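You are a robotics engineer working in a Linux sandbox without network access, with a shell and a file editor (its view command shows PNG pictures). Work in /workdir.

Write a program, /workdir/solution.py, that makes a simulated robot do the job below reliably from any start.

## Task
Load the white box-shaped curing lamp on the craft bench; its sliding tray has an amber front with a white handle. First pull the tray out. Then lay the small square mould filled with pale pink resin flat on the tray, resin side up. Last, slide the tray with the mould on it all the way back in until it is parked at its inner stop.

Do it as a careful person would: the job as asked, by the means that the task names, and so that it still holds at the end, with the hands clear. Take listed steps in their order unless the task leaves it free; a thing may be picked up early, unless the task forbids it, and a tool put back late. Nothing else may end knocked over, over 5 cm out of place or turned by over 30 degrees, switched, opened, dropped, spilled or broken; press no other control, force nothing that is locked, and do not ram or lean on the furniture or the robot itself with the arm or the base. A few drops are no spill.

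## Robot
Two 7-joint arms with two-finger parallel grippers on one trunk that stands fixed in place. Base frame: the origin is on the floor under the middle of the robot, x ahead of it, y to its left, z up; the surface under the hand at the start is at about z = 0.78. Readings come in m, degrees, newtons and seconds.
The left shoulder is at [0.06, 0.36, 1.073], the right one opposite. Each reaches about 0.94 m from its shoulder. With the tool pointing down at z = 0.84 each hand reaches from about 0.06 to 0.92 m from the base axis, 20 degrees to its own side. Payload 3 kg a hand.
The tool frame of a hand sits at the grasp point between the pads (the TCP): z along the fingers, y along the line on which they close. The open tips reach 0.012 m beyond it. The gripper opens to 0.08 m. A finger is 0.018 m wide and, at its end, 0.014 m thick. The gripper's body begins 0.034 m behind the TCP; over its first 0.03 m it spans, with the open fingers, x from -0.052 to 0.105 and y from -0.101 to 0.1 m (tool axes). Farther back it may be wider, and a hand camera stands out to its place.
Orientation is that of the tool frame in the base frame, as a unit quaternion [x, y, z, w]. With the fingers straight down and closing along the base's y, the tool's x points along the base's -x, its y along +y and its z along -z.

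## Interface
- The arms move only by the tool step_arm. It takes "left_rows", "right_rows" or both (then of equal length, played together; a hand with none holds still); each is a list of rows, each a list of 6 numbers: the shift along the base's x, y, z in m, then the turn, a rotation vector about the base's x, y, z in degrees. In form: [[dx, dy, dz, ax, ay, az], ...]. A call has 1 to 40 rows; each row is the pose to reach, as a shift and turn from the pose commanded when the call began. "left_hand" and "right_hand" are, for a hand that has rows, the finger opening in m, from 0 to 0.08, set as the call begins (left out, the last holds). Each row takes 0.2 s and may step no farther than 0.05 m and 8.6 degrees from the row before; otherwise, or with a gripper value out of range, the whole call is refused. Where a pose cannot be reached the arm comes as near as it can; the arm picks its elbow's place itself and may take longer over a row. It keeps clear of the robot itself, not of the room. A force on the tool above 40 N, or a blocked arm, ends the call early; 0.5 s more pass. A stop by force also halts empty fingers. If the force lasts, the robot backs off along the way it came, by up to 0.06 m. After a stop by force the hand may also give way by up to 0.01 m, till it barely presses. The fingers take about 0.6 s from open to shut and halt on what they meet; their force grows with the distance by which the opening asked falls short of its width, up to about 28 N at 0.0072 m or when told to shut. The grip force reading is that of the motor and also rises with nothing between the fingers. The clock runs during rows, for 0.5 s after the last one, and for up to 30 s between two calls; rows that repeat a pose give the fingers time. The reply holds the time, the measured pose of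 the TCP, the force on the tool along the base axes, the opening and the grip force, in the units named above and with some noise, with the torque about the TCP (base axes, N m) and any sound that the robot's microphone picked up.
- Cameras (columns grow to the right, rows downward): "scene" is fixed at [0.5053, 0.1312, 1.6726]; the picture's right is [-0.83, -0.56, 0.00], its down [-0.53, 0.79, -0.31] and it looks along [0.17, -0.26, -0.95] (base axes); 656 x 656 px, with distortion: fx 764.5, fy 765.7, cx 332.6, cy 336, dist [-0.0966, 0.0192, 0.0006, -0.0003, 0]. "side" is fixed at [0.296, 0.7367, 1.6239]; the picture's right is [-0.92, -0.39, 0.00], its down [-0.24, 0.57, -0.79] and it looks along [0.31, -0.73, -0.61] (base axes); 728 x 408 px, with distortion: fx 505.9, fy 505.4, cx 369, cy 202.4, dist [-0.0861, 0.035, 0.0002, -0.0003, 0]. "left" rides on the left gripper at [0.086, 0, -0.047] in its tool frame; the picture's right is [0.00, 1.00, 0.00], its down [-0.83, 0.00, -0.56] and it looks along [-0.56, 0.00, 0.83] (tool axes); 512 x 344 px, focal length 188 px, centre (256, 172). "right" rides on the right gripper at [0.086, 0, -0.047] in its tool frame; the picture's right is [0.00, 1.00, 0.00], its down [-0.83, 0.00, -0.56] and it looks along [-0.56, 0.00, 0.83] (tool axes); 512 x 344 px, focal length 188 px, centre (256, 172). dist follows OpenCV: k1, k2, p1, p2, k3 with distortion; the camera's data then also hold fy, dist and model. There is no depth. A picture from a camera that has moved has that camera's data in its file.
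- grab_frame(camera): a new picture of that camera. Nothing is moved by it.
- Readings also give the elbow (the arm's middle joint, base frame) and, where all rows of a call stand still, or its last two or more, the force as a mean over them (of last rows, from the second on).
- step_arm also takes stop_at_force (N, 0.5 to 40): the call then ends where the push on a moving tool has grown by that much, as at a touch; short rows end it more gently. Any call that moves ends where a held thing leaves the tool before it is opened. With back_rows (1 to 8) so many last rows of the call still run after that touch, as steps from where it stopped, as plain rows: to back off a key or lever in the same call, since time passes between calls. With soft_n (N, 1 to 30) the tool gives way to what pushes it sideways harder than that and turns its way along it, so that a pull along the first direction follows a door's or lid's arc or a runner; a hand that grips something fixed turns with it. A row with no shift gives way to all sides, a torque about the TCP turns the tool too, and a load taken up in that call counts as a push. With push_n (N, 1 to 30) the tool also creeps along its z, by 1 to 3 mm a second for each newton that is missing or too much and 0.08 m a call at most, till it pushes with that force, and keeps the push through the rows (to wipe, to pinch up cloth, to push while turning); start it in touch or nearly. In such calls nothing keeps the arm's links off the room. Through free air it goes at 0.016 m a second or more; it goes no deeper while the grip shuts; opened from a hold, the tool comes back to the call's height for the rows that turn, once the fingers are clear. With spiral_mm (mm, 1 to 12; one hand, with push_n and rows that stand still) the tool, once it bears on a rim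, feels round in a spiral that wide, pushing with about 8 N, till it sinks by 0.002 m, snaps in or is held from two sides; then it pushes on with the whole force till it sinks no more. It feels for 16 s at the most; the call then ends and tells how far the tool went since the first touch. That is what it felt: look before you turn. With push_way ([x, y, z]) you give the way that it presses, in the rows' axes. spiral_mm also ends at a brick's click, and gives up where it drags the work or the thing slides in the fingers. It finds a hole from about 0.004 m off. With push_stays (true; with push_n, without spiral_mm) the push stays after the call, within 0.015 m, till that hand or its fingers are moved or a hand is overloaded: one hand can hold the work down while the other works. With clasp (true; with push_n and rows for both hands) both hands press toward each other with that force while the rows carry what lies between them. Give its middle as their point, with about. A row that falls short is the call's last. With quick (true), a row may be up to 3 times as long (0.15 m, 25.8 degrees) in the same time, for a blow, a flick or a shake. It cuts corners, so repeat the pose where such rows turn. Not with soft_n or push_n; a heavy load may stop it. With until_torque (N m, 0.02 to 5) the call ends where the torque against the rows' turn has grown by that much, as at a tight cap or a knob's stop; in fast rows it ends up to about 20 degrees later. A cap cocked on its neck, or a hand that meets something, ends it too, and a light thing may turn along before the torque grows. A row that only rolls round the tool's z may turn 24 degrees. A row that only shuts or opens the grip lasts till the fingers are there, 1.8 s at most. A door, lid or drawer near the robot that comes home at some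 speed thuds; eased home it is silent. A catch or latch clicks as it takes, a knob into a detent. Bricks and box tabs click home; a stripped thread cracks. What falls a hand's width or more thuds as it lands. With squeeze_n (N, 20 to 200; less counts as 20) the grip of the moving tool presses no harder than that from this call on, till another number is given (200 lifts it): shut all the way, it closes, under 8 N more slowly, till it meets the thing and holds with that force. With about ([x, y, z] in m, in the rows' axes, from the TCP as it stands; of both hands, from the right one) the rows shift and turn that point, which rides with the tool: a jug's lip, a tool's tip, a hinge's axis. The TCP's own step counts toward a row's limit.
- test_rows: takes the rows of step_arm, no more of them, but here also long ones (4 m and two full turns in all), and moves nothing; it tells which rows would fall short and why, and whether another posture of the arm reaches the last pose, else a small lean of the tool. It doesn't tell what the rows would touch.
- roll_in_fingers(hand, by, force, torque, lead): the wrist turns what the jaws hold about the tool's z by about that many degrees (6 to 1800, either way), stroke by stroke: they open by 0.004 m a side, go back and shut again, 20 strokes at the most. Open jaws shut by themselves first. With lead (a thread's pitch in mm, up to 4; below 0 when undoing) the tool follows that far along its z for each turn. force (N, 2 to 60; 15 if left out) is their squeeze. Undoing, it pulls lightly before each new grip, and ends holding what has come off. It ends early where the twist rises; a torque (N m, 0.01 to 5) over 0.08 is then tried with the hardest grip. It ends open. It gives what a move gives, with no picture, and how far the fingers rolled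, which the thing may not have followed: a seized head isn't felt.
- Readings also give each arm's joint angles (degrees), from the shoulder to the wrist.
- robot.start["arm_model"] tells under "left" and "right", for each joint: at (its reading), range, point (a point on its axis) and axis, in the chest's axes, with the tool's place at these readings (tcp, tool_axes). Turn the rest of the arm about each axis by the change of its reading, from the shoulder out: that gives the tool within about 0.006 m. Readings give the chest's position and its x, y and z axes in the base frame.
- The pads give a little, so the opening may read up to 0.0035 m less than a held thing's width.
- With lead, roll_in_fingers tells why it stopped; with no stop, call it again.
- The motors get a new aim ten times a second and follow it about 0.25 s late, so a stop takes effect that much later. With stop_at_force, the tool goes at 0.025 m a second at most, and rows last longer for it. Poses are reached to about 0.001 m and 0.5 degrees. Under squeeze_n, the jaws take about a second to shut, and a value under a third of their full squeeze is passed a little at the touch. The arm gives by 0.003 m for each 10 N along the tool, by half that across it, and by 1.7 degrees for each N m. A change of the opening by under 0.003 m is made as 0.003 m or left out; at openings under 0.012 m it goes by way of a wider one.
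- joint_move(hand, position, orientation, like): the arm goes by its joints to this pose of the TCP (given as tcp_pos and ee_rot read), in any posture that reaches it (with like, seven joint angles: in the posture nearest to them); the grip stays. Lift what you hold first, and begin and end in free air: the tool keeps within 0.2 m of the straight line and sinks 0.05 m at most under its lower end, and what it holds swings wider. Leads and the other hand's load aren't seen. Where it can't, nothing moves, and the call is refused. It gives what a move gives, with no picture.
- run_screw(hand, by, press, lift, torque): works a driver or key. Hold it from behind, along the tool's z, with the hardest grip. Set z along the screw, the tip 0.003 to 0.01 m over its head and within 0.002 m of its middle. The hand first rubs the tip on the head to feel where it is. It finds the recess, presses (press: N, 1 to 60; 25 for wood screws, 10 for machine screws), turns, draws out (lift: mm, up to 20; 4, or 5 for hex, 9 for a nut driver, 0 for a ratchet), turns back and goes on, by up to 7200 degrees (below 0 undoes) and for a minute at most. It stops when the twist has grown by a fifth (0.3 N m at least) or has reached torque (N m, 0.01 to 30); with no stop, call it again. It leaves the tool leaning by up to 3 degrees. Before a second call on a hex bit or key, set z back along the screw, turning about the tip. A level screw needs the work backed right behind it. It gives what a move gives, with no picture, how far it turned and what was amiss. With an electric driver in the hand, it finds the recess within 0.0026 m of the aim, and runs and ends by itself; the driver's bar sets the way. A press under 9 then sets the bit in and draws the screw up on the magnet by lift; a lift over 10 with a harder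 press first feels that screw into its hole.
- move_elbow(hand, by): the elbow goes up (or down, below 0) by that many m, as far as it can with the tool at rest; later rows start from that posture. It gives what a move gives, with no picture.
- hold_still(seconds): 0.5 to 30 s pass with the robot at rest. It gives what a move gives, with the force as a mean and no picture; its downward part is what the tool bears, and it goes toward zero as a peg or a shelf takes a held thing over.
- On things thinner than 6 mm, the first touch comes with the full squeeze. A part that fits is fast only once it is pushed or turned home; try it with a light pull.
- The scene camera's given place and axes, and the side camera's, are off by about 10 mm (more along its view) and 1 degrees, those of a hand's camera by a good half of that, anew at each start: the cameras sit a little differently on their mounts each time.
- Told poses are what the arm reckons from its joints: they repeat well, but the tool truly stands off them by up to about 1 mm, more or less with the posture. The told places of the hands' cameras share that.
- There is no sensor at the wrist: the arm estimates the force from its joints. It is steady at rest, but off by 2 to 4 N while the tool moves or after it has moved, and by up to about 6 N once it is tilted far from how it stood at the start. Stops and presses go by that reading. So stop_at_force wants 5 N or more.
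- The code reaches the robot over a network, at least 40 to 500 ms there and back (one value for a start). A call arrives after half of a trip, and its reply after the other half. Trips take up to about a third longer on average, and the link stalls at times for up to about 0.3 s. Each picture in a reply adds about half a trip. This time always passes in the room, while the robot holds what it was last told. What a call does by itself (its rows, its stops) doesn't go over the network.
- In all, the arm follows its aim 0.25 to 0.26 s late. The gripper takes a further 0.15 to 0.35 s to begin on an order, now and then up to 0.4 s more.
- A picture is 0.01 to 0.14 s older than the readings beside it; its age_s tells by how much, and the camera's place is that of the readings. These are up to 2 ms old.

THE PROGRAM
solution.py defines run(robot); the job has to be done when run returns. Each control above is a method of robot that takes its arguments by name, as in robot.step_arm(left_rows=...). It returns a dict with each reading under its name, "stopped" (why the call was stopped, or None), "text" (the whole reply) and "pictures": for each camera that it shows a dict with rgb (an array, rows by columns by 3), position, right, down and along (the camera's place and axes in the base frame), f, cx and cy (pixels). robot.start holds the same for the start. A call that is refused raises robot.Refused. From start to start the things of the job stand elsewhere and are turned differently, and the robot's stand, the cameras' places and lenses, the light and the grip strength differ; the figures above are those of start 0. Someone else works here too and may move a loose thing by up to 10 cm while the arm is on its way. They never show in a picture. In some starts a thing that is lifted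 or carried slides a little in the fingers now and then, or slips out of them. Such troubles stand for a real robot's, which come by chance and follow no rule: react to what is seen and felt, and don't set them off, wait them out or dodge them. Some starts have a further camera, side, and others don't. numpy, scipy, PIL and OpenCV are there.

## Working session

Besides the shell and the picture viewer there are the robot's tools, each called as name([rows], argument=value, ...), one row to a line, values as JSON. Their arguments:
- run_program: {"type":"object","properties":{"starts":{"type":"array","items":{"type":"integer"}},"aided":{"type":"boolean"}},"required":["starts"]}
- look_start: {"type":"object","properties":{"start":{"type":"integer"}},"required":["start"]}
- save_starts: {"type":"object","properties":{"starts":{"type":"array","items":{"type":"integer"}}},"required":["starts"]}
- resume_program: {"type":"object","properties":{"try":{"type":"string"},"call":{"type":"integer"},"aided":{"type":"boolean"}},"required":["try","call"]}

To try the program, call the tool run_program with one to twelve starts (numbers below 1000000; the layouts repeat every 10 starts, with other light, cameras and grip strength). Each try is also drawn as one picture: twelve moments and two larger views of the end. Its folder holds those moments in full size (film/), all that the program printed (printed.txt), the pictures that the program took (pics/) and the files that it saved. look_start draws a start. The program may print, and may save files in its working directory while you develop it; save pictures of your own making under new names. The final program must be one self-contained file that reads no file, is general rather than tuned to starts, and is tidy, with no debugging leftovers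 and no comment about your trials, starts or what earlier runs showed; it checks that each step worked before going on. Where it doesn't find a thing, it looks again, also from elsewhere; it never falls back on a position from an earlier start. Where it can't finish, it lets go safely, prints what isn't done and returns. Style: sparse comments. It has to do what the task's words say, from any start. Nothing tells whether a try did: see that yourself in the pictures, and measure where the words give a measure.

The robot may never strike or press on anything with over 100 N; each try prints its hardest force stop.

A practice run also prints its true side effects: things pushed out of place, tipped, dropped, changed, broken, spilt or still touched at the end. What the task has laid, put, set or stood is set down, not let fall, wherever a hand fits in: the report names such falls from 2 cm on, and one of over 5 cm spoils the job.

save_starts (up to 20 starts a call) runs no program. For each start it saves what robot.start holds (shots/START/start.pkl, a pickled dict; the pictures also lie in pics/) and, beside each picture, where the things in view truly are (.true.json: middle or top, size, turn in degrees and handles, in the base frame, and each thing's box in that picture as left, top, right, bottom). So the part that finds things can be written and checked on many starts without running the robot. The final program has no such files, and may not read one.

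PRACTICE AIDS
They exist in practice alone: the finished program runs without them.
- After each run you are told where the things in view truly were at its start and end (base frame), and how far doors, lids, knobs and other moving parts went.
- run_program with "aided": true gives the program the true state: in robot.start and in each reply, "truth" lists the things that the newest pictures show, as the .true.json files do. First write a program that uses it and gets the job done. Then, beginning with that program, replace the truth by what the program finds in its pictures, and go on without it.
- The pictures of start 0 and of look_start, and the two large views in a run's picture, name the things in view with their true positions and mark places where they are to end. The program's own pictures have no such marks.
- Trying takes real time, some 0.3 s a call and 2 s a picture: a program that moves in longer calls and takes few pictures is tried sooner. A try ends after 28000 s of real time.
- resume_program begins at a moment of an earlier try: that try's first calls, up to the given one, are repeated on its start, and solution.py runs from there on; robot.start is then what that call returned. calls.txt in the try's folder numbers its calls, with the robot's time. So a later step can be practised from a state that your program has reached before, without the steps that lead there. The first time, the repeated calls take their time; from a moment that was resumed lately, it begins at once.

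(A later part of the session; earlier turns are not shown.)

```bash
cd /workdir && ls dev && cat dev/build.sh dev/stage.sh && cat dev/part2.py
```

```text
aided.py
build.sh
debug.py
dims.json
exp.sh
exp_head.py
fitdims.py
head.py
mk.py
mounts.npy
part1.py
part1_v1.py
part2.py
part2_v1.py
part2_v4.py
part2_v5.py
part2_v6.py
short.py
stage.py
stage.sh
sum.sh
t1.py
t2.py
t5.py
t6.py
t7.py
util.py
v.py
vis0.py
#!/bin/bash
cd /workdir/dev
if [ "$1" = debug ]; then cat part1.py part2.py debug.py > ../solution.py; else cat part1.py part2.py > ../solution.py; fi
python3 -c "import sys; sys.path.insert(0,'/workdir'); import solution" && wc -l ../solution.py
#!/bin/bash
cd /workdir/dev; { cat part1.py; sed 's/middle > 0.06/middle > SPLIT/' part2.py; cat debug.py stage.py; echo "SPLIT = 0.06"; cat; } > ../solution.py
python3 -c "import sys; sys.path.insert(0,'/workdir'); import solution"


class Trouble(Exception):
    """A step didn't work out."""


def attitude(tilt, yaw):
    """Fingers leaning forward by tilt degrees toward yaw, with the camera on the leading side."""
    s, c = np.sin(np.radians(tilt)), np.cos(np.radians(tilt))
    return Rot.from_euler('z', yaw) * Rot.from_matrix([[c, 0, s], [0, -1, 0], [s, 0, -c]])


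def nearest_side(square_yaw, yaw):
    return yaw + (square_yaw - yaw + np.pi / 4) % (np.pi / 2) - np.pi / 4


class Hand:
    def __init__(self, robot, side):
        self.robot, self.side = robot, side
        self.sign = 1 if side == 'left' else -1
        self.note(robot.start)

    def note(self, reply):
        self.pos = np.array(reply[self.side + '_tcp_pos'], float)
        self.rot = Rot.from_quat(reply[self.side + '_ee_rot'])
        self.gap = reply[self.side + '_finger_gap']

    def play(self, rows, grip=None, **options):
        """Runs the rows; returns why they were stopped, if they were."""
        options[self.side + '_rows'] = np.asarray(rows, float).tolist()
        if grip is not None:
            options[self.side + '_hand'] = grip
        reply = self.robot.step_arm(**options)
        self.note(reply)
        return reply['stopped']

    def move(self, rows, grip=None):
        stopped = self.play(rows, grip)
        if stopped:
            raise Trouble(stopped)

    @staticmethod
    def rows(shift, turn=(0, 0, 0), step=0.04):
        count = int(np.clip(np.ceil(max(np.linalg.norm(shift) / step, np.linalg.norm(turn) / 7)), 1, 40))
        return np.outer(np.arange(1, count + 1) / count, np.r_[shift, turn])

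    def rows_to(self, pos, rot=None, step=0.04):
        turn = np.zeros(3) if rot is None else (rot * self.rot.inv()).as_rotvec(degrees=True)
        return self.rows(pos - self.pos, turn, step)

    def shift(self, by, step=0.02):
        self.move(self.rows(by, step=step))

    def rise_to(self, z, step=0.02):
        if self.pos[2] < z - 0.003:
            self.shift([0, 0, z - self.pos[2]], step)

    def lower_to(self, pos):
        self.play(self.rows_to(pos, step=0.002), stop_at_force=6)

    def go(self, pos, rot=None, step=0.04, within=0.02, grip=None):
        for _ in range(3):
            self.move(self.rows_to(pos, rot, step), grip)
            miss = np.linalg.norm(pos - self.pos)
            if miss < within:
                return
        if miss > within + 0.002:
            raise Trouble('the hand fell short of its aim')

    def trace(self, points, rot, step):
        rows = self.rows_to(points[0], rot, step)
        for leg in np.diff(points, axis=0):
            rows = np.r_[rows, rows[-1] + self.rows(leg, step=step)]
        self.move(rows)

    def reaches(self, pos, rot):
        reply = self.robot.test_rows(**{self.side + '_rows': self.rows_to(pos, rot).tolist()})
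        return 'every row' in reply['text']

    def grip(self, opening, **options):
        self.play(np.zeros((5, 6)), opening, **options)

    def look(self):
        return View(self.robot.grab_frame(camera=self.side)['pictures'][self.side], self)


def slab(lo, hi, spacing=0.006):
    axes = [np.linspace(a, b, int((b - a) / spacing) + 2) if b > a else [a] for a, b in zip(lo, hi)]
    return np.stack(np.meshgrid(*axes), -1).reshape(-1, 3)


# The low parts of the open gripper in tool axes: fingers, palm, motor box, camera.
GRIPPER = np.concatenate([
    slab([-0.009, 0.034, -0.034], [0.009, 0.054, 0.012]), slab([-0.009, -0.054, -0.034], [0.009, -0.034, 0.012]),
    slab([-0.03, -0.1, -0.034], [0.03, 0.1, -0.034]), slab([-0.052, -0.05, -0.082], [-0.03, 0.05, -0.045]),
    slab([0.075, -0.03, -0.049], [0.091, 0.03, -0.049]),
])

# Tilts at which the hand fits between the tray's front and the lamp, each with the
# distance from the handle to the TCP that it needs.
SEATS = {20: 0.101, 25: 0.105, 30: 0.111, 35: 0.117}
MOULD_SEAT = 0.096
LEAST_OUT = 0.096
HANDLE_TILT = 45
HOVER, HOLD = np.array([-0.03, 0, 0.07]), np.array([0.004, 0, 0.034])
LOW, HIGH = 0.02, 0.071
PULL, PUSH = 1, -1
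MOST_DRAG = {PULL: 0.0008, PUSH: 0.0035}
ARM_GIVE = 0.002
# The length of a stroke and of its rows; a stiff tray gives best to slow ones.
PACES = ((0.008, 0.0003), (0.01, 0.0015), (0.024, 0.005))
STEPS = ('pull the tray out', 'lay the mould on the tray', 'slide the tray back in')

Grasp = namedtuple('Grasp', 'tilt yaw lead')


def grasp_point(pose, grasp):
    """Where the TCP holds the mould with the fingertips just clear of what it lies on."""
    tilt = np.radians(grasp.tilt)
    return pose[:3] + grasp.lead * heading(grasp.yaw) + [0, 0, 0.012 * np.cos(tilt) + 0.009 * np.sin(tilt) + 0.002]


def bearing(openings):
    """How deep to bear on the handle, and by how many degrees to tip it up.

    The lamp slides about as easily as its tray, so the hand presses it onto the bench:
    the less the farther out the tray is, or the lamp would lean over.
    """
    depths = 0.0005 / (0.025 + np.maximum(openings, 0))
    return np.minimum(depths, 0.008), np.interp(openings, [0.03, 0.11], [0, 6])


class Job:
    def __init__(self, robot):
        self.robot = robot
        self.hands = {side: Hand(robot, side) for side in ('left', 'right')}
        self.hand = None
        self.state = np.zeros(STATE_SIZE)
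        self.state[LAMP] = [0, 0, BENCH, 0]
        self.spotted = self.calibrated = False
        self.hint = None
        self.holding = None
        self.in_hand = None
        self.blocked = False
        self.home = None
        self.tipped = self.dragged = 0.0
        self.doubts = self.stalls = 0
        self.lifted = self.dropped = self.laid = self.parked = False
        self.slack = 0.0015

    @property
    def yaw(self):
        return self.state[LAMP][3]

    @property
    def bench(self):
        return self.state[LAMP][2]

    @property
    def opening(self):
        return self.state[OPENING]

    @property
    def tray_is_out(self):
        """At its outer stop or, if it binds before that, far enough for the hand."""
        return self.opening > (LEAST_OUT if self.stalls else TRAVEL - 0.007)

    @property
    def inward(self):
        return heading(self.yaw)

    def at_lamp(self, offset):
        return place(offset, self.state[LAMP])

    def at_tray(self, offset):
        """A point given in lamp axes from the bench under the handle."""
        return self.at_lamp(np.add(offset, [HANDLE[0] - self.opening, 0, 0]))

    def from_tray(self, point):
        return unplace(point, self.state[LAMP]) - [HANDLE[0] - self.opening, 0, 0]

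    def fixed_views(self):
        for name in ('scene', 'side'):
            if name in self.robot.start['pictures']:
                yield View(self.robot.grab_frame(camera=name)['pictures'][name])

    def lookouts(self):
        for x in (0.6, 0.42):
            for y in (0.08, 0.33, -0.17):
                yield np.array([x, y * self.hand.sign, self.bench + 0.25])

    def prepare(self):
        """Picks the arm on the side of the work, parks the other and turns the camera forward."""
        views = [View(picture) for picture in self.robot.start['pictures'].values()]
        lamps = [spot_lamp(view, self.state) for view in views]
        score, lamp = max(lamps, key=lambda found: found[0], default=(0, None))
        if score > 1.2:
            self.state[LAMP], self.spotted = lamp, True
        middle = self.state[LAMP][1]
        moulds = [found for view in views for found in spot_moulds(view, self.state)]
        if moulds:
            self.hint = max(moulds, key=lambda found: found[0])[1]
            middle = (middle + self.hint[1]) / 2
        hand, idle = (self.hands[side] for side in (('left', 'right') if middle > 0.06 else ('right', 'left')))
        idle.go(np.array([0.45, 0.42 * idle.sign, BENCH + 0.3]))
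        hand.go(np.array([0.55, 0.25 * hand.sign, BENCH + 0.24]), attitude(0, hand.sign * np.pi / 2), grip=0.08)
        hand.go(np.array([0.55, 0.15 * hand.sign, BENCH + 0.24]), attitude(25, 0))
        self.hand = hand

    def search_lamp(self):
        def views():
            yield from self.fixed_views()
            for spot in self.lookouts():
                if self.hand.reaches(spot, attitude(42, 0)):
                    self.hand.go(spot, attitude(42, 0))
                    yield self.hand.look()
                    yield from self.fixed_views()

        for view in views():
            score, pose = spot_lamp(view, self.state)
            if score > 1.2:
                self.state[LAMP], self.spotted = pose, True
                return
        raise Trouble('the lamp was not found')

    def aim_camera(self, view):
        """The finger pads in the picture tell how the camera is shifted on its mount."""
        self.state[MOUNT] = 0
        shifts = slab([-0.014, -0.014, -0.03], [0.014, 0.014, 0.03], 0.002)
        self.state[:3] = shifts[view.best_shift(PADS, self.state, -shifts @ view.axes, 3.0)]
        self.state = fit([view], PADS, self.state, spread(mount=[0.005] * 3 + [0.003] * 3), (4, 3))

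    def survey_lamp(self):
        """Measures the lamp and the tray from above; returns that view."""
        self.hand.rise_to(self.bench + 0.1)
        for height in (0.16, 0.21) * 2:
            if not self.spotted:
                self.search_lamp()
            self.hand.go(self.at_lamp([-0.145, 0, height]), attitude(42, self.yaw), grip=0.08)
            view = self.hand.look()
            if not self.calibrated:
                self.aim_camera(view)
            score, pose = spot_lamp(view, self.state)
            if score < 1.0:
                self.spotted = height < 0.2
                continue
            self.state[LAMP] = pose
            sigma = spread(lamp=[0.02, 0.02, 0 if self.calibrated else 0.01, 0.05])
            state = fit([view], BODY, self.state, sigma, (8, 8, 5, 3))
            state[OPENING] = 0
            state = scan_opening(view, state, -0.008, TRAVEL + 0.01)
            state = fit([view], BODY + TRAY, state, sigma + spread(opening=0.01), (4, 3, 2))
            if view.confirms(BODY, state) and view.confirms(TRAY, state, 0.4, 8):
                self.state = state
                return view
        self.calibrated = False
        raise Trouble('the lamp could not be measured')

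    def hover_at_handle(self, overview=None):
        """Measures lamp and tray from close by; at first, with the overview, the camera's mount too."""
        self.hand.go(self.at_tray(HOVER), attitude(40, self.yaw), grip=0.08)
        view, prior = self.hand.look(), self.state.copy()
        if self.calibrated:
            views, parts, sigma = [view], BODY + TRAY, spread(lamp=[0.02, 0.02, 0, 0.05], opening=0.005)
        else:
            views, parts, prior[MOUNT] = [view, overview], BODY + TRAY + PADS, 0
            sigma = spread([0.006, 0.006, 0.012] + [0.008] * 3, [0.02, 0.02, 0.01, 0.05], 0.005)
        state = fit(views, parts, self.state, sigma, (8, 5), prior)
        state = fit(views, parts, scan_opening(view, state, -0.01, 0.01), sigma, (5, 3, 2), prior)
        self.calibrated = view.confirms(TRAY, state, 0.45) and view.confirms(BODY + TRAY, state, 0.5)
        if not self.calibrated:
            raise Trouble('the handle is not where it was')
        self.state = state
        self.note_drag()
        self.home = None
        return view

    def note_drag(self):
        """Keeps count of how far the hand has dragged the lamp outward."""
        if self.home is not None:
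            self.dragged = (self.home - self.state[LAMP][:3]) @ self.inward

    def follow_lamp(self, way):
        """With the handle in the fingers, keeps track of the lamp as far as it is in view."""
        view = self.hand.look()
        self.state[OPENING] += HOLD[0] - self.from_tray(self.hand.pos)[0]
        if view.support(BODY, self.state)[1] >= 16:
            shifts = -way * np.arange(-0.003, 0.028, 0.0005)[:, None] * self.inward
            state = self.state.copy()
            state[LAMP][:3] += shifts[view.best_shift(BODY, state, shifts)]
            state = fit([view], BODY, state, spread(lamp=[0.002, 0.002, 0, 0.005]), (8, 5, 3))
            if not view.confirms(BODY, state, 0.3, 8):
                raise Trouble('the lamp is not where it was')
            self.state = state
            self.state[OPENING] += HOLD[0] - self.from_tray(self.hand.pos)[0]
            self.note_drag()
        in_sight = self.laid and way == PUSH and self.opening > 0.08
        if in_sight and self.doubts < 2 and not self.lies_well(self.mould_on_tray(view)):
            self.laid, self.doubts = False, self.doubts + 1
            raise Trouble('the mould has shifted on the tray')

    def take_handle(self):
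        hand = self.hand
        if np.linalg.norm(self.from_tray(hand.pos) - HOVER) > 0.01:
            self.hover_at_handle()
        self.home = self.state[LAMP][:3] + self.dragged * self.inward
        hand.go(self.at_tray(HOLD), attitude(HANDLE_TILT, self.yaw), 0.01, 0.0007)
        self.holding, self.tipped = 'handle', 0.0
        hand.grip(0.0, squeeze_n=200)
        if not 0.054 < hand.gap < 0.064:
            raise Trouble('the handle was missed')

    def stroke(self, way, length, step, lifted=False):
        """Bears on the handle (or lifts it a little), moves it, and takes the load off again."""
        hand, start, outward = self.hand, self.hand.pos, -way * self.inward
        far = length + ARM_GIVE
        gone = np.r_[0, np.linspace(0, far, min(int(far / step), 34) + 2), far, length]
        depths, tips = bearing(self.opening + way * gone)
        if lifted:
            depths[:], tips[:] = -0.002, 0
        depths[-1] = 0
        tips = np.maximum.accumulate(np.maximum(tips - self.tipped, 0))
        # Square to the outstretched arm, so that bearing down doesn't also shove the tray.
        down = [-0.26, 0.1 * hand.sign, -1]
        turns = np.outer(tips, heading(self.yaw + np.pi / 2))
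        hand.move(np.c_[np.outer(gone, outward) + np.outer(depths, down), turns])
        self.tipped += tips[-1]
        if hand.gap < 0.05:
            raise Trouble('the handle slipped from the fingers')
        if (hand.pos - start) @ outward < length - 0.007:
            raise Trouble('the hand fell short of its aim')

    def slide_tray(self, goal):
        """Moves the tray in strokes till it is that far out, and sets the lamp back whenever it has come along."""
        self.take_handle()
        way = PULL if goal > self.opening else PUSH
        pace, futile = 1, 0
        for _ in range(20):
            if way * self.dragged > MOST_DRAG[way]:
                self.stroke(-way, way * self.dragged + 0.0005, 0.002, lifted=True)
                self.follow_lamp(-way)
            left = way * (np.clip(goal, 0.006, TRAVEL - 0.001) - self.opening)
            if left < 0.003 or futile == 3:
                break
            longest, step = PACES[pace]
            length, before = left / np.ceil(left / longest), self.opening
            self.stroke(way, length, step)
            self.follow_lamp(way)
            gain = way * (self.opening - before)
            pace = min(pace + 1, len(PACES) - 1) if gain > 0.7 * length else max(pace - 1, 0)
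            futile = 0 if gain > 0.001 else futile + 1
        self.stalls = self.stalls + 1 if left > 0.003 else 0
        if goal == 0 and self.opening < 0.009:
            self.seat_tray()
        self.let_go()

    def seat_tray(self):
        """Eases the tray against its inner stop and a little beyond, which also takes a dragged lamp back."""
        beyond = max(self.dragged, 0.002)
        self.stroke(PUSH, self.opening + beyond, 0.0004)
        self.state[OPENING] = 0
        self.state[LAMP][:3] += beyond * self.inward

    def let_go(self):
        held, self.holding, self.in_hand = self.holding, None, None
        if held == 'handle':
            self.hand.grip(0.08)
            self.hand.shift([0, 0, 0.04] - 0.03 * self.inward)
        elif held == 'mould':
            self.hint = self.hand.pos
            self.hand.grip(0.068)
            self.hand.shift([0, 0, 0.06], 0.015)

    def on_tray(self, pose):
        x, y, _ = self.from_tray(pose[:3])
        return 0.03 < x < 0.16 and abs(y) < 0.068

    def lies_well(self, pose):
        if pose is None:
            return False
        x, y, _ = self.from_tray(place(SHELL.points, pose)).T
        return x.max() < 0.15 and abs(y).max() < 0.0665

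    def measure_mould(self, view, pose, reaches=(8, 5, 3, 2)):
        """The mould's fitted pose if its square outline is there, and whether resin shows in it."""
        state = self.state.copy()
        state[MOULD] = pose
        shell = [SHELL._replace(channel='light') if self.on_tray(pose) else SHELL]
        state = fit([view], shell + [RESIN, GLOSS], state, spread(mould=[0.02, 0.02, 0, 0.3]), reaches)
        if not view.confirms(shell, state, 0.55):
            return None, False
        return state[MOULD], view.confirms([RESIN], state, 0.5, 8) or view.confirms([GLOSS], state, 0.6, 8)

    def mould_on_tray(self, view):
        """The pose of the mould if the view shows it lying flat on the tray, resin up."""
        state = self.state.copy()
        state[MOULD] = np.r_[self.at_tray([0.09, 0, BED_Z]), self.yaw]
        shifts = place(slab([-0.045, -0.066, 0], [0.045, 0.066, 0], 0.0015), [0, 0, 0, self.yaw])
        state[MOULD][:3] += shifts[view.best_shift([RESIN], state, shifts)]
        state = fit([view], [RESIN], state, spread(mould=[0.01, 0.01, 0, 0]), (3, 2))
        shell, options = [SHELL._replace(channel='light')], []
        for turn in np.radians(np.arange(-45, 45, 5)):
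            state[MOULD][3] = self.yaw + turn
            options.append((view.support(shell, state)[0], state[MOULD].copy()))
        pose, resin = self.measure_mould(view, max(options, key=lambda option: option[0])[1], (3, 2))
        return pose if resin else None

    def check_tray(self, close_up, overview):
        def views():
            yield from (close_up, overview)
            for offset, tilt in (([-0.03, 0.02, 0.1], 38), ([0.03, 0, 0.11], 32)):
                self.hand.go(self.at_tray(offset), attitude(tilt, self.yaw))
                yield self.hand.look()

        return next((pose for pose in map(self.mould_on_tray, views()) if pose is not None), None)

    def find_mould(self):
        def spots():
            if self.hint is not None:
                yield np.r_[self.hint[:2] - 0.05 * self.inward[:2], self.bench + 0.17]
            for view in self.fixed_views():
                for _, pose in spot_moulds(view, self.state)[:1]:
                    yield np.r_[pose[:2] - 0.03 * self.inward[:2], self.bench + 0.21]
            yield from self.lookouts()

        rot = attitude(28, self.yaw)
        self.hand.rise_to(self.bench + 0.13)
        for spot in spots():
            if not self.hand.reaches(spot, rot):
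                continue
            self.hand.go(spot, rot, grip=0.08)
            view = self.hand.look()
            for score, rough in spot_moulds(view, self.state, spot[:2] - 0.3, spot[:2] + 0.3)[:3]:
                pose, resin = self.measure_mould(view, rough, (4, 3, 2))
                if score > 0.7 and resin:
                    self.hint = pose
                    return pose
        raise Trouble('the mould was not found')

    def fits_in(self, pos, rot, margin=0.003):
        """Whether the open gripper can come straight down to this pose, past the lamp and the tray."""
        x, y, z = unplace(pos + rot.apply(GRIPPER), self.state[LAMP]).T
        out = self.opening
        for near, far, half, top in ((0, 0.15, 0.09, 0.087), (-0.007 - out, -0.003 - out, 0.074, 0.057),
                                     (-0.034 - out, -0.006 - out, 0.03, 0.035), (-out, 0, 0.068, 0.007)):
            if ((x > near - margin) & (x < far + margin) & (abs(y) < half + margin) & (z < top + margin)).any():
                return False
        return True

    def tilts_for_tray(self):
        return [tilt for tilt, seat in SEATS.items() if seat < self.opening + 0.01
                and self.hand.reaches(self.at_tray([seat + 0.002, 0, 0.025]), attitude(tilt, self.yaw))]

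    def lead_for(self, pose, tilt):
        """How far beyond its middle the fingers take the mould."""
        if self.on_tray(pose):
            return np.clip(SEATS[tilt] - self.from_tray(pose[:3])[0], -0.01, 0.021)
        return min(SEATS[tilt] - MOULD_SEAT, 0.008)

    def plan_grasp(self, pose, tilts):
        """A grasp at one of the tilts that is in reach and keeps off the lamp."""
        favoured = self.yaw + 0.15 * self.hand.sign
        yaws = nearest_side(pose[3], self.yaw) + np.radians([-90, 0, 90])
        yaws = sorted(yaws, key=lambda yaw: abs(yaw - favoured))[:2]
        for yaw in yaws[::-1] if self.blocked else yaws:
            for tilt in tilts:
                grasp = Grasp(tilt, yaw, self.lead_for(pose, tilt))
                point, rot = grasp_point(pose, grasp), attitude(tilt, yaw)
                if self.fits_in(point, rot) and self.hand.reaches(point, rot):
                    return grasp
        return None

    def pick_mould(self, pose, grasp):
        hand = self.hand
        for back, height in ((0.05, 0.07), (0.0, 0.03), (0.0, 0.03), (0.0, 0.03)):
            point, rot = grasp_point(pose, grasp), attitude(grasp.tilt, grasp.yaw)
            if not self.fits_in(point, rot, 0.001):
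                raise Trouble('the mould lies too close to the tray')
            if back and self.on_tray(pose):
                back, height = 0.01, 0.08
            hand.go(point - back * heading(grasp.yaw) + [0, 0, height], rot, grip=0.08)
            before, (pose, _) = pose, self.measure_mould(hand.look(), pose)
            if pose is None:
                raise Trouble('the mould is not where it was')
            self.hint, grasp = pose, grasp._replace(yaw=nearest_side(pose[3], grasp.yaw))
            if not back and np.linalg.norm(pose[:2] - before[:2]) < 0.003:
                break
        point = grasp_point(pose, grasp)
        hand.go(point + [0, 0, 0.014], attitude(grasp.tilt, grasp.yaw), 0.005, grip=0.068)
        hand.lower_to(point)
        if hand.pos[2] > point[2] + 0.003:
            self.blocked = not self.blocked
            raise Trouble('the fingers met something above the mould')
        self.holding = 'mould'
        hand.grip(0.0, squeeze_n=20)
        if not 0.042 < hand.gap < 0.053:
            raise Trouble('the mould was missed')
        self.lifted, self.in_hand = True, np.array([-grasp.lead, 0, pose[2] - hand.pos[2]])
        low = self.on_tray(hand.pos) or self.from_tray(hand.pos)[0] < -0.05
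        hand.rise_to(self.bench + (LOW if low else HIGH) - self.in_hand[2], 0.007 if low else 0.015)

    def carry(self, tilt, *offsets):
        """Takes the mould, level, along places given from the bench under the handle."""
        self.hand.trace(self.at_tray(np.array(offsets) - self.in_hand), attitude(tilt, self.yaw), 0.02)
        if self.hand.gap < 0.04:
            raise Trouble('the mould slipped from the fingers')

    def approach_tray(self, tilt):
        """Brings the mould up to the handle, low over the bench, and measures the tray from there."""
        self.carry(tilt, [-0.06, 0, LOW])
        view = self.hand.look()
        state = fit([view], TRAY, self.state, spread(lamp=[0.01, 0.01, 0, 0.01]))
        if not view.confirms(TRAY, state, 0.4):
            raise Trouble('the tray is not where it was')
        self.state = state

    def lower_mould(self, pos):
        for _ in range(2):
            self.hand.lower_to(pos)
            if self.hand.pos[2] < pos[2] + 0.008:
                return True
        return False

    def lay_mould(self, tilt):
        hand, seat, way = self.hand, SEATS[tilt] + self.in_hand[0], []
        if not self.on_tray(hand.pos):
            if hand.pos[2] < self.bench + HIGH:
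                self.approach_tray(tilt)
                way.append([-0.04, 0, HIGH])
            way += [[0.058, 0, HIGH], [seat, 0, 0.036]]
        self.carry(tilt, *way, [seat, 0, BED_Z + 0.013])
        if not self.lower_mould(self.at_tray([seat, 0, BED_Z - 0.001] - self.in_hand)):
            raise Trouble('the mould did not come down on the tray')
        self.let_go()

    def clear_mould(self):
        """Moves the mould away from the tray, which has to go some way back in for that."""
        for goal in (0.065, 0.01):
            self.slide_tray(goal)
            pose = self.find_mould()
            grasp = self.plan_grasp(pose, SEATS)
            if grasp is not None:
                break
        else:
            raise Trouble('the mould is out of reach')
        self.pick_mould(pose, grasp)
        self.carry(grasp.tilt, [self.opening - TRAVEL - 0.08, 0, self.hand.pos[2] + self.in_hand[2] - self.bench])
        self.put_down()

    def put_down(self):
        """Lets go, after setting a mould that is still held on the bench, clear of the tray."""
        hand = self.hand
        if self.in_hand is not None:
            hand.grip(0.0)
            self.dropped = hand.gap < 0.04
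            if not self.dropped:
                x, y, _ = self.from_tray(hand.pos) + self.in_hand
                if x > -0.05:
                    hand.rise_to(self.bench + 0.036 - self.in_hand[2])
                    way = np.array([[min(x, 0.058), y, HIGH], [-0.08, 0, HIGH]])
                    hand.trace(self.at_tray(way - self.in_hand), None, 0.02)
                self.lower_mould(np.r_[hand.pos[:2], self.bench - 0.001 - self.in_hand[2]])
        self.let_go()

    def fetch_mould(self, pose):
        self.hand.rise_to(self.bench + 0.13)
        pose = self.find_mould() if pose is None else pose
        grasp = self.plan_grasp(pose, self.tilts_for_tray())
        if grasp is not None:
            self.pick_mould(pose, grasp)
            self.lay_mould(grasp.tilt)
        elif self.on_tray(pose) or np.linalg.norm(self.from_tray(pose[:3]) - [0.06, 0, 0]) > 0.2:
            raise Trouble('the mould is out of reach')
        else:
            self.clear_mould()

    def park_tray(self):
        if self.opening > self.slack:
            self.slide_tray(0)
            self.hover_at_handle()
        self.parked = self.opening < self.slack
        self.slack = min(self.slack + 0.0005, 0.003)

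    def advance(self):
        """Looks at how things stand and does the next step that is open."""
        if self.hand is None:
            self.prepare()
        overview = self.survey_lamp()
        close_up, pose = self.hover_at_handle(overview), None
        if self.lifted and self.opening > TRAVEL - 0.03:
            pose = self.check_tray(close_up, overview)
            self.laid, self.dropped = self.lies_well(pose) and not self.dropped, False
        if self.laid:
            self.park_tray()
        elif not self.tray_is_out:
            self.slide_tray(TRAVEL)
        else:
            self.fetch_mould(pose)

    def withdraw(self):
        if self.hand is not None:
            self.hand.grip(0.08)
            self.hand.rise_to(self.bench + 0.12)
            self.hand.shift([0, 0, 0.08] - 0.12 * self.inward, 0.04)

    def attempt(self, action):
        try:
            action()
        except (Trouble, self.robot.Refused) as trouble:
            print('Setback:', trouble)
            return False
        return True

    def steps_left(self):
        return STEPS[3 if self.parked else 2 if self.laid else int(self.tray_is_out):]


def run(robot):
    job = Job(robot)
    for _ in range(16):
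        if not job.attempt(job.advance):
            job.attempt(job.put_down)
        if job.parked or job.stalls > 5:
            break
    job.attempt(job.withdraw)
    left = job.steps_left()
    print('Not done: ' + '; '.join(left) + '.' if left else 'Done.')
```

```bash
cd /workdir && cat dev/part1.py
```

```text
"""Load the curing lamp: pull its tray out, lay the resin mould on it, slide the tray home."""
from collections import namedtuple

import cv2
import numpy as np
from scipy.spatial.transform import Rotation as Rot

# Lamp frame: origin on the bench under the middle of the front face, x into the lamp, z up.
BENCH = 0.78
LAMP_TOP = 0.083
BUTTON = np.array([0.035, -0.045])
HANDLE = np.array([-0.029, 0.0, 0.03])
TRAVEL = 0.115
BED_Z = 0.009
MOULD_Z = 0.011

# What is known is one vector: the hand camera's mounting error (shift, turn), the lamp's
# pose (x, y, z, yaw), how far the tray is out, and the mould's pose.
MOUNT, LAMP, OPENING, MOULD = slice(0, 6), slice(6, 10), 10, slice(11, 15)
STATE_SIZE = 15


def luma(colours):
    return colours.mean(-1)


def paleness(colours):
    return colours[..., 2] - colours[..., 0]


def pinkness(colours):
    return colours[..., 0] - 1.5 * colours[..., 1] + 0.5 * colours[..., 2]


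CHANNELS = {
    'dark': lambda rgb: -luma(rgb),
    'light': luma,
    'pink': pinkness,
    'pale': lambda rgb: rgb[..., 2] - 0.6 * rgb[..., 0],
    'grey': lambda rgb: 100 * paleness(np.log(rgb + 8)),
    'amber': lambda rgb: -0.3 * rgb[..., 1] - 0.7 * rgb[..., 2],
}


def heading(yaw):
    return np.array([np.cos(yaw), np.sin(yaw), 0.0])


def place(points, pose):
    c, s = np.cos(pose[3]), np.sin(pose[3])
    return np.asarray(points) @ np.array([[c, s, 0], [-s, c, 0], [0, 0, 1]]) + pose[:3]


def unplace(points, pose):
    c, s = np.cos(pose[3]), np.sin(pose[3])
    return (np.asarray(points) - pose[:3]) @ np.array([[c, -s, 0], [s, c, 0], [0, 0, 1]])


def block(lo, hi, radius=0.0):
    """Points that span a box with rounded edges."""
    lo, hi = np.array(lo) + radius, np.array(hi) - radius
    corners = lo + np.array(list(np.ndindex(2, 2, 2))) * (hi - lo)
    if not radius:
        return corners
    k = np.arange(80) + 0.5
    z, turn = 1 - k / 40, k * np.pi * (3 - np.sqrt(5))
    ball = np.c_[np.sqrt(1 - z * z) * np.cos(turn), np.sqrt(1 - z * z) * np.sin(turn), z]
    return (corners[:, None] + radius * np.r_[ball, np.eye(3), -np.eye(3)]).reshape(-1, 3)


def ring(radius, count=24):
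    turn = np.arange(count) * 2 * np.pi / count
    return radius * np.c_[np.cos(turn), np.sin(turn)]


def drum(centre, radius, *heights):
    return np.concatenate([np.c_[centre + ring(radius), np.full(24, z)] for z in heights])


# A part is a convex body that is higher in its colour channel than what surrounds it.
Part = namedtuple('Part', 'carrier points channel shortest keep', defaults=(0.0, None))


def pair(part):
    return [part, part._replace(points=part.points * [1, -1, 1])]


def hood_side(p):
    return (abs(p[:, 1]) > 0.07) & (p[:, 0] > 0.012) & (p[:, 0] < 0.1)


def post_side(p):
    return (abs(p[:, 1]) > 0.085) & (p[:, 0] < 0.01) & (p[:, 2] > 0.006) & (p[:, 2] < 0.052)


def upper_half(p):
    return p[:, 2] > 0.025


BODY = [
    Part('lamp', block([0.0251, -0.0047, 0.0827], [0.0446, 0.0446, 0.0827]), 'dark', 0.005),
    Part('lamp', drum(BUTTON, 0.0107, 0.0827, 0.0865), 'pink'),
    Part('lamp', block([0, -0.09, 0.062], [0.15, 0.09, 0.0805], 0.0075), 'pale', 0.02, hood_side),
    *pair(Part('lamp', block([0.0006, 0.07, 0], [0.05, 0.0896, 0.058], 0.002), 'pale', 0.02, post_side)),
]
TRAY = [
    Part('tray', block([-0.034, -0.021, 0.025], [-0.024, 0.021, 0.035], 0.005), 'pale', 0.02),
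    *pair(Part('tray', block([-0.025, 0.02, 0.025], [-0.003, 0.03, 0.035], 0.005), 'pale', 0.008)),
    Part('tray', block([-0.0068, -0.0733, 0.008], [-0.0033, 0.0733, 0.057], 0.0015), 'amber', 0.01, upper_half),
]
PADS = pair(Part('hand', block([-0.009, 0.0406, -0.0047], [0.009, 0.0496, 0.0102]), 'dark', 0.004))
SHELL = Part('mould', block([-0.025, -0.025, 0], [0.025, 0.025, 0.0104], 0.0025), 'grey', 0.02)
RESIN = Part('mould', drum(np.zeros(2), 0.019, MOULD_Z), 'pink')
GLOSS = Part('mould', drum(np.zeros(2), 0.0195, 0.0105), 'light')

Edges = namedtuple('Edges', 'part points pixels normals')


def sample(image, pixels):
    at = np.asarray(pixels, np.float32)
    return cv2.remap(image, at[..., 0], at[..., 1], cv2.INTER_LINEAR, borderMode=cv2.BORDER_REPLICATE)


def behind(points, eye, lo, hi):
    """Which points a box hides from the eye."""
    ray = eye - points
    ray[abs(ray) < 1e-9] = 1e-9
    a, b = (lo - points) / ray, (hi - points) / ray
    near, far = np.minimum(a, b).max(-1), np.maximum(a, b).min(-1)
    return (far > np.maximum(near, 0)) & (near < 1)


class View:
    """A picture and its camera; that of the working hand also knows where the fingers are."""

    def __init__(self, picture, hand=None):
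        self.picture = picture
        self.rgb = np.asarray(picture['rgb'], np.float32)[..., :3].copy()
        self.origin = np.array(picture['position'], float)
        self.axes = np.array([picture['right'], picture['down'], picture['along']], float)
        self.on_hand = hand is not None
        if hand is not None:
            self.tcp, self.tool, self.gap = hand.pos, hand.rot.as_matrix(), hand.gap
        self.channels = {}

    def channel(self, name):
        if name not in self.channels:
            self.channels[name] = CHANNELS[name](cv2.GaussianBlur(self.rgb, (0, 0), 0.7))
        return self.channels[name]

    def eye(self, state):
        return self.origin + state[:3] @ self.axes * self.on_hand

    def camera_axes(self, state):
        return self.axes.T @ cv2.Rodrigues(state[3:6] * self.on_hand)[0]

    def project(self, points, state):
        q = (points - self.eye(state)) @ self.camera_axes(state)
        depth = np.maximum(q[..., 2], 1e-3)
        x, y = q[..., 0] / depth, q[..., 1] / depth
        p = self.picture
        if p.get('dist') is not None:
            k1, k2, p1, p2, k3 = p['dist']
            r = np.minimum(x * x + y * y, 1.5)
            gain = 1 + r * (k1 + r * (k2 + r * k3))
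            x, y = (x * gain + 2 * p1 * x * y + p2 * (r + 2 * x * x),
                    y * gain + 2 * p2 * x * y + p1 * (r + 2 * y * y))
        return np.stack([p['f'] * x + p['cx'], p.get('fy', p['f']) * y + p['cy']], -1)

    def shows(self, points, state, past_fingers=True):
        pixels = self.project(points, state)
        height, width = self.rgb.shape[:2]
        seen = ((pixels > 3) & (pixels < [width - 4, height - 4])).all(-1)
        if self.on_hand and past_fingers:
            local, eye = (points - self.tcp) @ self.tool, (self.eye(state) - self.tcp) @ self.tool
            half = self.gap / 2
            for flip in ([1, 1, 1], [1, -1, 1]):
                for lo, hi in (([-0.01, half - 0.001, -0.008], [0.01, half + 0.016, 0.012]),
                               ([-0.011, half + 0.008, -0.05], [0.011, 0.1, -0.005]),
                               ([-0.05, 0.0, -0.1], [0.028, 0.1, -0.035])):
                    seen &= ~behind(local * flip, eye * flip, lo, hi)
        return seen

    def world(self, carrier, points, state):
        if carrier == 'hand':
            return self.tcp + points @ self.tool.T
        if carrier == 'mould':
            return place(points, state[MOULD])
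        return place(points - [state[OPENING] * (carrier == 'tray'), 0, 0], state[LAMP])

    def outline(self, part, state):
        """Points on the part's visible silhouette, with its outward normals in the picture."""
        pixels = self.project(self.world(part.carrier, part.points, state), state)
        hull = cv2.convexHull(pixels.astype(np.float32), returnPoints=False).ravel()
        middle = pixels[hull].mean(0)
        points, normals = [np.zeros((0, 3))], [np.zeros((0, 2))]
        for a, b in zip(hull, np.roll(hull, -1)):
            span, run = part.points[b] - part.points[a], pixels[b] - pixels[a]
            length = np.hypot(*run)
            if length < 0.5 or np.linalg.norm(span) < part.shortest:
                continue
            count = int(np.clip(length // 4, 1, 24))
            t = 0.5 + ((np.arange(count) + 0.5) / count - 0.5) * max(0.0, 1 - 4 / length)
            normal = np.array([run[1], -run[0]]) / length
            points.append(part.points[a] + t[:, None] * span)
            normals.append(np.tile(normal * np.sign(normal @ (pixels[a] - middle)), (count, 1)))
        points, normals = np.concatenate(points), np.concatenate(normals)
        world = self.world(part.carrier, points, state)
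        seen = self.shows(world, state, part.carrier != 'hand')
        if part.keep:
            seen &= part.keep(points)
        if part.carrier != 'hand' and state[LAMP].any():
            local, eye = unplace(world, state[LAMP]), unplace(self.eye(state), state[LAMP])
            out = state[OPENING]
            if part.points[:, 2].max() < 0.07:
                seen &= ~behind(local, eye, [0, -0.088, 0.062], [0.15, 0.088, 0.082])
            if part.channel != 'amber':
                seen &= ~behind(local, eye, [-0.008 - out, -0.074, 0.006], [-0.002 - out, 0.074, 0.058])
        return Edges(part, points[seen], self.project(world[seen], state), normals[seen])

    def outlines(self, parts, state):
        return [e for e in (self.outline(part, state) for part in parts) if len(e.points)]

    def snap(self, edges, reach):
        """The strongest fitting step in the picture near each outline point."""
        t = np.arange(-reach - 1, reach + 1.01, 0.5)
        profile = sample(self.channel(edges.part.channel),
                         edges.pixels[:, None] + t[:, None] * edges.normals[:, None])
        step, t = profile[:, :-4] - profile[:, 4:], t[2:-2]
        peak = (step[:, 1:-1] >= step[:, :-2]) & (step[:, 1:-1] >= step[:, 2:])
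        merit = peak * step[:, 1:-1] * np.exp(-0.5 * (t[1:-1] / reach) ** 2)
        k, row = merit.argmax(1) + 1, np.arange(len(step))
        a, b, c = step[row, k - 1], step[row, k], step[row, k + 1]
        offset = t[k] + 0.25 * np.clip((a - c) / np.minimum(a - 2 * b + c, -1e-6), -1, 1)
        return offset, merit.max(1) > 3

    def support(self, parts, state):
        """How many outline points lie on an edge of the picture, and how many were looked at."""
        hits = total = 0
        for edges in self.outlines(parts, state):
            offset, found = self.snap(edges, 4)
            hits += int((found & (abs(offset) < 1.5)).sum())
            total += len(found)
        return hits, total

    def confirms(self, parts, state, share=0.6, least=12):
        hits, total = self.support(parts, state)
        return hits >= max(least, share * total)

    def best_shift(self, parts, state, shifts, width=2.0):
        """Which of the shifts lays the parts' outlines best on the picture."""
        score = np.zeros(len(shifts))
        for edges in self.outlines(parts, state):
            world = self.world(edges.part.carrier, edges.points, state)
            pixels = self.project(world + shifts[:, None], state)
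            image = self.channel(edges.part.channel)
            step = sample(image, pixels - width * edges.normals) - sample(image, pixels + width * edges.normals)
            score += np.tanh(step / 30).sum(1)
        return int(score.argmax())

    def plan(self, state, lo, hi, z, cell):
        """Log colours of the level at height z as a map (rows along x), and where they are seen."""
        x, y = np.meshgrid(np.arange(lo[0], hi[0], cell), np.arange(lo[1], hi[1], cell), indexing='ij')
        points = np.stack([x, y, np.full_like(x, z)], -1)
        colours = sample(cv2.GaussianBlur(self.rgb, (0, 0), 0.8), self.project(points, state))
        return np.log(colours + 8), self.shows(points, state)


def spread(mount=0.0, lamp=0.0, opening=0.0, mould=0.0):
    sigma = np.zeros(STATE_SIZE)
    sigma[MOUNT], sigma[LAMP], sigma[OPENING], sigma[MOULD] = mount, lamp, opening, mould
    return sigma


def fit(views, parts, state, sigma, reaches=(8, 5, 3, 2), prior=None):
    """Adjusts the entries of the state that have a spread, till the outlines lie on the edges."""
    prior = state if prior is None else prior
    state, free = state.copy(), np.flatnonzero(sigma)
    for reach in reaches:
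        matches = []
        for view in views:
            for edges in view.outlines(parts, state):
                offset, found = view.snap(edges, reach)
                target = edges.pixels + offset[:, None] * edges.normals
                matches.append((view, edges.part.carrier, edges.points[found], target[found], edges.normals[found]))
        if not matches:
            break

        def misses(s):
            return np.concatenate([((view.project(view.world(carrier, points, s), s) - target) * normals).sum(1)
                                   for view, carrier, points, target, normals in matches])

        miss = misses(state)
        slope = np.stack([(misses(state + nudge) - miss) / 1e-5 for nudge in 1e-5 * np.eye(STATE_SIZE)[free]], 1)
        stiffness, change = sigma[free] ** -2.0, np.zeros(len(free))
        for scale in (1.0, 0.5, 0.3, 0.3, 0.3):
            weighted = slope.T / (1 + ((miss + slope @ change) / (scale * reach)) ** 2)
            change = -np.linalg.solve(weighted @ slope + np.diag(stiffness),
                                      weighted @ miss + stiffness * (state - prior)[free])
        state[free] += change
    return state


def scan_opening(view, state, lo, hi):
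    """The state with the tray moved, by lo to hi, to where the picture shows it."""
    state, outs = state.copy(), np.arange(lo, hi, 0.0005)
    state[OPENING] += outs[view.best_shift(TRAY, state, -outs[:, None] * heading(state[LAMP][3]))]
    return state


def peaks(image, seen, small, large, count):
    """The cells where a blob of about this size stands out most."""
    blob = cv2.GaussianBlur(image, (0, 0), small) - cv2.GaussianBlur(image, (0, 0), large)
    cells = np.argwhere(seen & (blob >= cv2.dilate(blob, np.ones((7, 7), np.uint8))))
    return cells[np.argsort(-blob[tuple(cells.T)])[:count]]


def probe(colours, cells, offsets, yaws, cell):
    """Colours at a pattern of offsets, by candidate, yaw and offset."""
    c, s = np.cos(yaws)[:, None], np.sin(yaws)[:, None]
    x, y = np.asarray(offsets).T / cell
    at = cells[:, None, None, ::-1] + np.stack([s * x + c * y, c * x - s * y], -1)
    return sample(colours, at.reshape(len(cells), -1, 2)).reshape(*at.shape[:3], 3)


def spot_lamp(view, state):
    """The lamp's rough pose, from the pink button and the black display on its plain white top."""
    lo, bench, cell = np.array([0.15, -0.8]), state[LAMP][2], 0.0025
    colours, seen = view.plan(state, lo, [1.25, 0.8], bench + LAMP_TOP, cell)
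    cells = peaks(pinkness(colours), seen, 2.0, 6.0, 80)
    if not len(cells):
        return -1.0, None
    yaws = np.radians(np.arange(-180, 180, 2.5))

    def at(points):
        return probe(colours, cells, np.array(points) - BUTTON, yaws, cell)

    top = at([(x, y) for x in (0.014, 0.056) for y in np.linspace(-0.06, 0.06, 7)]
             + [(0.035, y) for y in (-0.068, -0.02, 0.062)])
    white = np.median(top, 2)
    display = at([(0.031, y) for y in (0.006, 0.02, 0.034)])
    button = at(BUTTON + ring(0.006, 8))
    dark = luma(white) - luma(display).max(-1)
    pink = np.median(pinkness(button), -1) - pinkness(white)
    plain = abs(top - white[:, :, None]).max((-1, -2))
    score = np.min([dark / 0.6, pink / 0.15, 2 - plain / 0.4, 2 - abs(paleness(white)) / 0.4], 0) + 0.05 * dark
    k, j = np.unravel_index(score.argmax(), score.shape)
    near = np.cos(yaws - yaws[j]) > 0.9
    good = near & (score[k] > score[k, j] - 0.2)
    pose = np.r_[lo + cells[k] * cell, bench, np.angle(np.exp(1j * yaws[good]).sum())]
    pose[:3] = place(np.r_[-BUTTON, 0], pose)
    return score[k, j], pose


def spot_moulds(view, state, lo=(0.15, -0.7), hi=(1.0, 0.7)):
    """Rough poses of pale squares of the mould's size with a pinkish middle, the likeliest first."""
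    bench, cell = state[LAMP][2], 0.002
    colours, seen = view.plan(state, lo, hi, bench + MOULD_Z, cell)
    cells = peaks(paleness(colours), seen, 8.0, 20.0, 40)
    if not len(cells):
        return []
    around = np.array(list(np.ndindex(7, 7))) - 3
    cells = (cells[:, None] + around).reshape(-1, 2)
    yaws = np.radians(np.arange(-45, 45, 6))

    def sides(distance, spots):
        pattern = [np.array([distance, t]) @ [[c, s], [-s, c]]
                   for c, s in ((1, 0), (0, 1), (-1, 0), (0, -1)) for t in spots]
        return probe(colours, cells, pattern, yaws, cell).reshape(len(cells), len(yaws), 4, len(spots), 3)

    rim, outside = sides(0.021, (-0.02, -0.01, 0.01, 0.02)), sides(0.034, (-0.016, 0.0, 0.016))
    disc = probe(colours, cells, np.r_[ring(0.0145, 12), ring(0.006, 4)], yaws[:1], cell)
    shell = np.median(rim.reshape(len(cells), len(yaws), -1, 3), 2)
    steps = np.sort(paleness(rim).min(-1) - paleness(outside).mean(-1), -1)
    stands_out = (steps[..., 0] + 2 * steps[..., 1] + steps[..., 2]) / 4
    pink = np.median(pinkness(disc), -1) - pinkness(shell)
    odd = np.maximum(luma(shell) - luma(disc).min(-1) - 0.2, 0) + np.maximum(pink - 0.3, 0)
    odd += np.maximum(abs(paleness(shell) + 0.05) - 0.3, 0)
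    odd += np.maximum(abs(paleness(disc).mean(-1) - paleness(shell)) - 0.15, 0)
    score = np.minimum(stands_out, 0.5) / 0.3 + np.clip(pink, -0.05, 0.08) / 0.1 - odd / 0.2
    found = []
    for k in np.argsort(-score.max(1)):
        pose = np.r_[lo + cells[k] * cell, bench, yaws[score[k].argmax()]]
        if score[k].max() < 0.2:
            break
        if all(np.hypot(*(pose - other)[:2]) > 0.04 for _, other in found):
            found.append((score[k].max(), pose))
    return found
```

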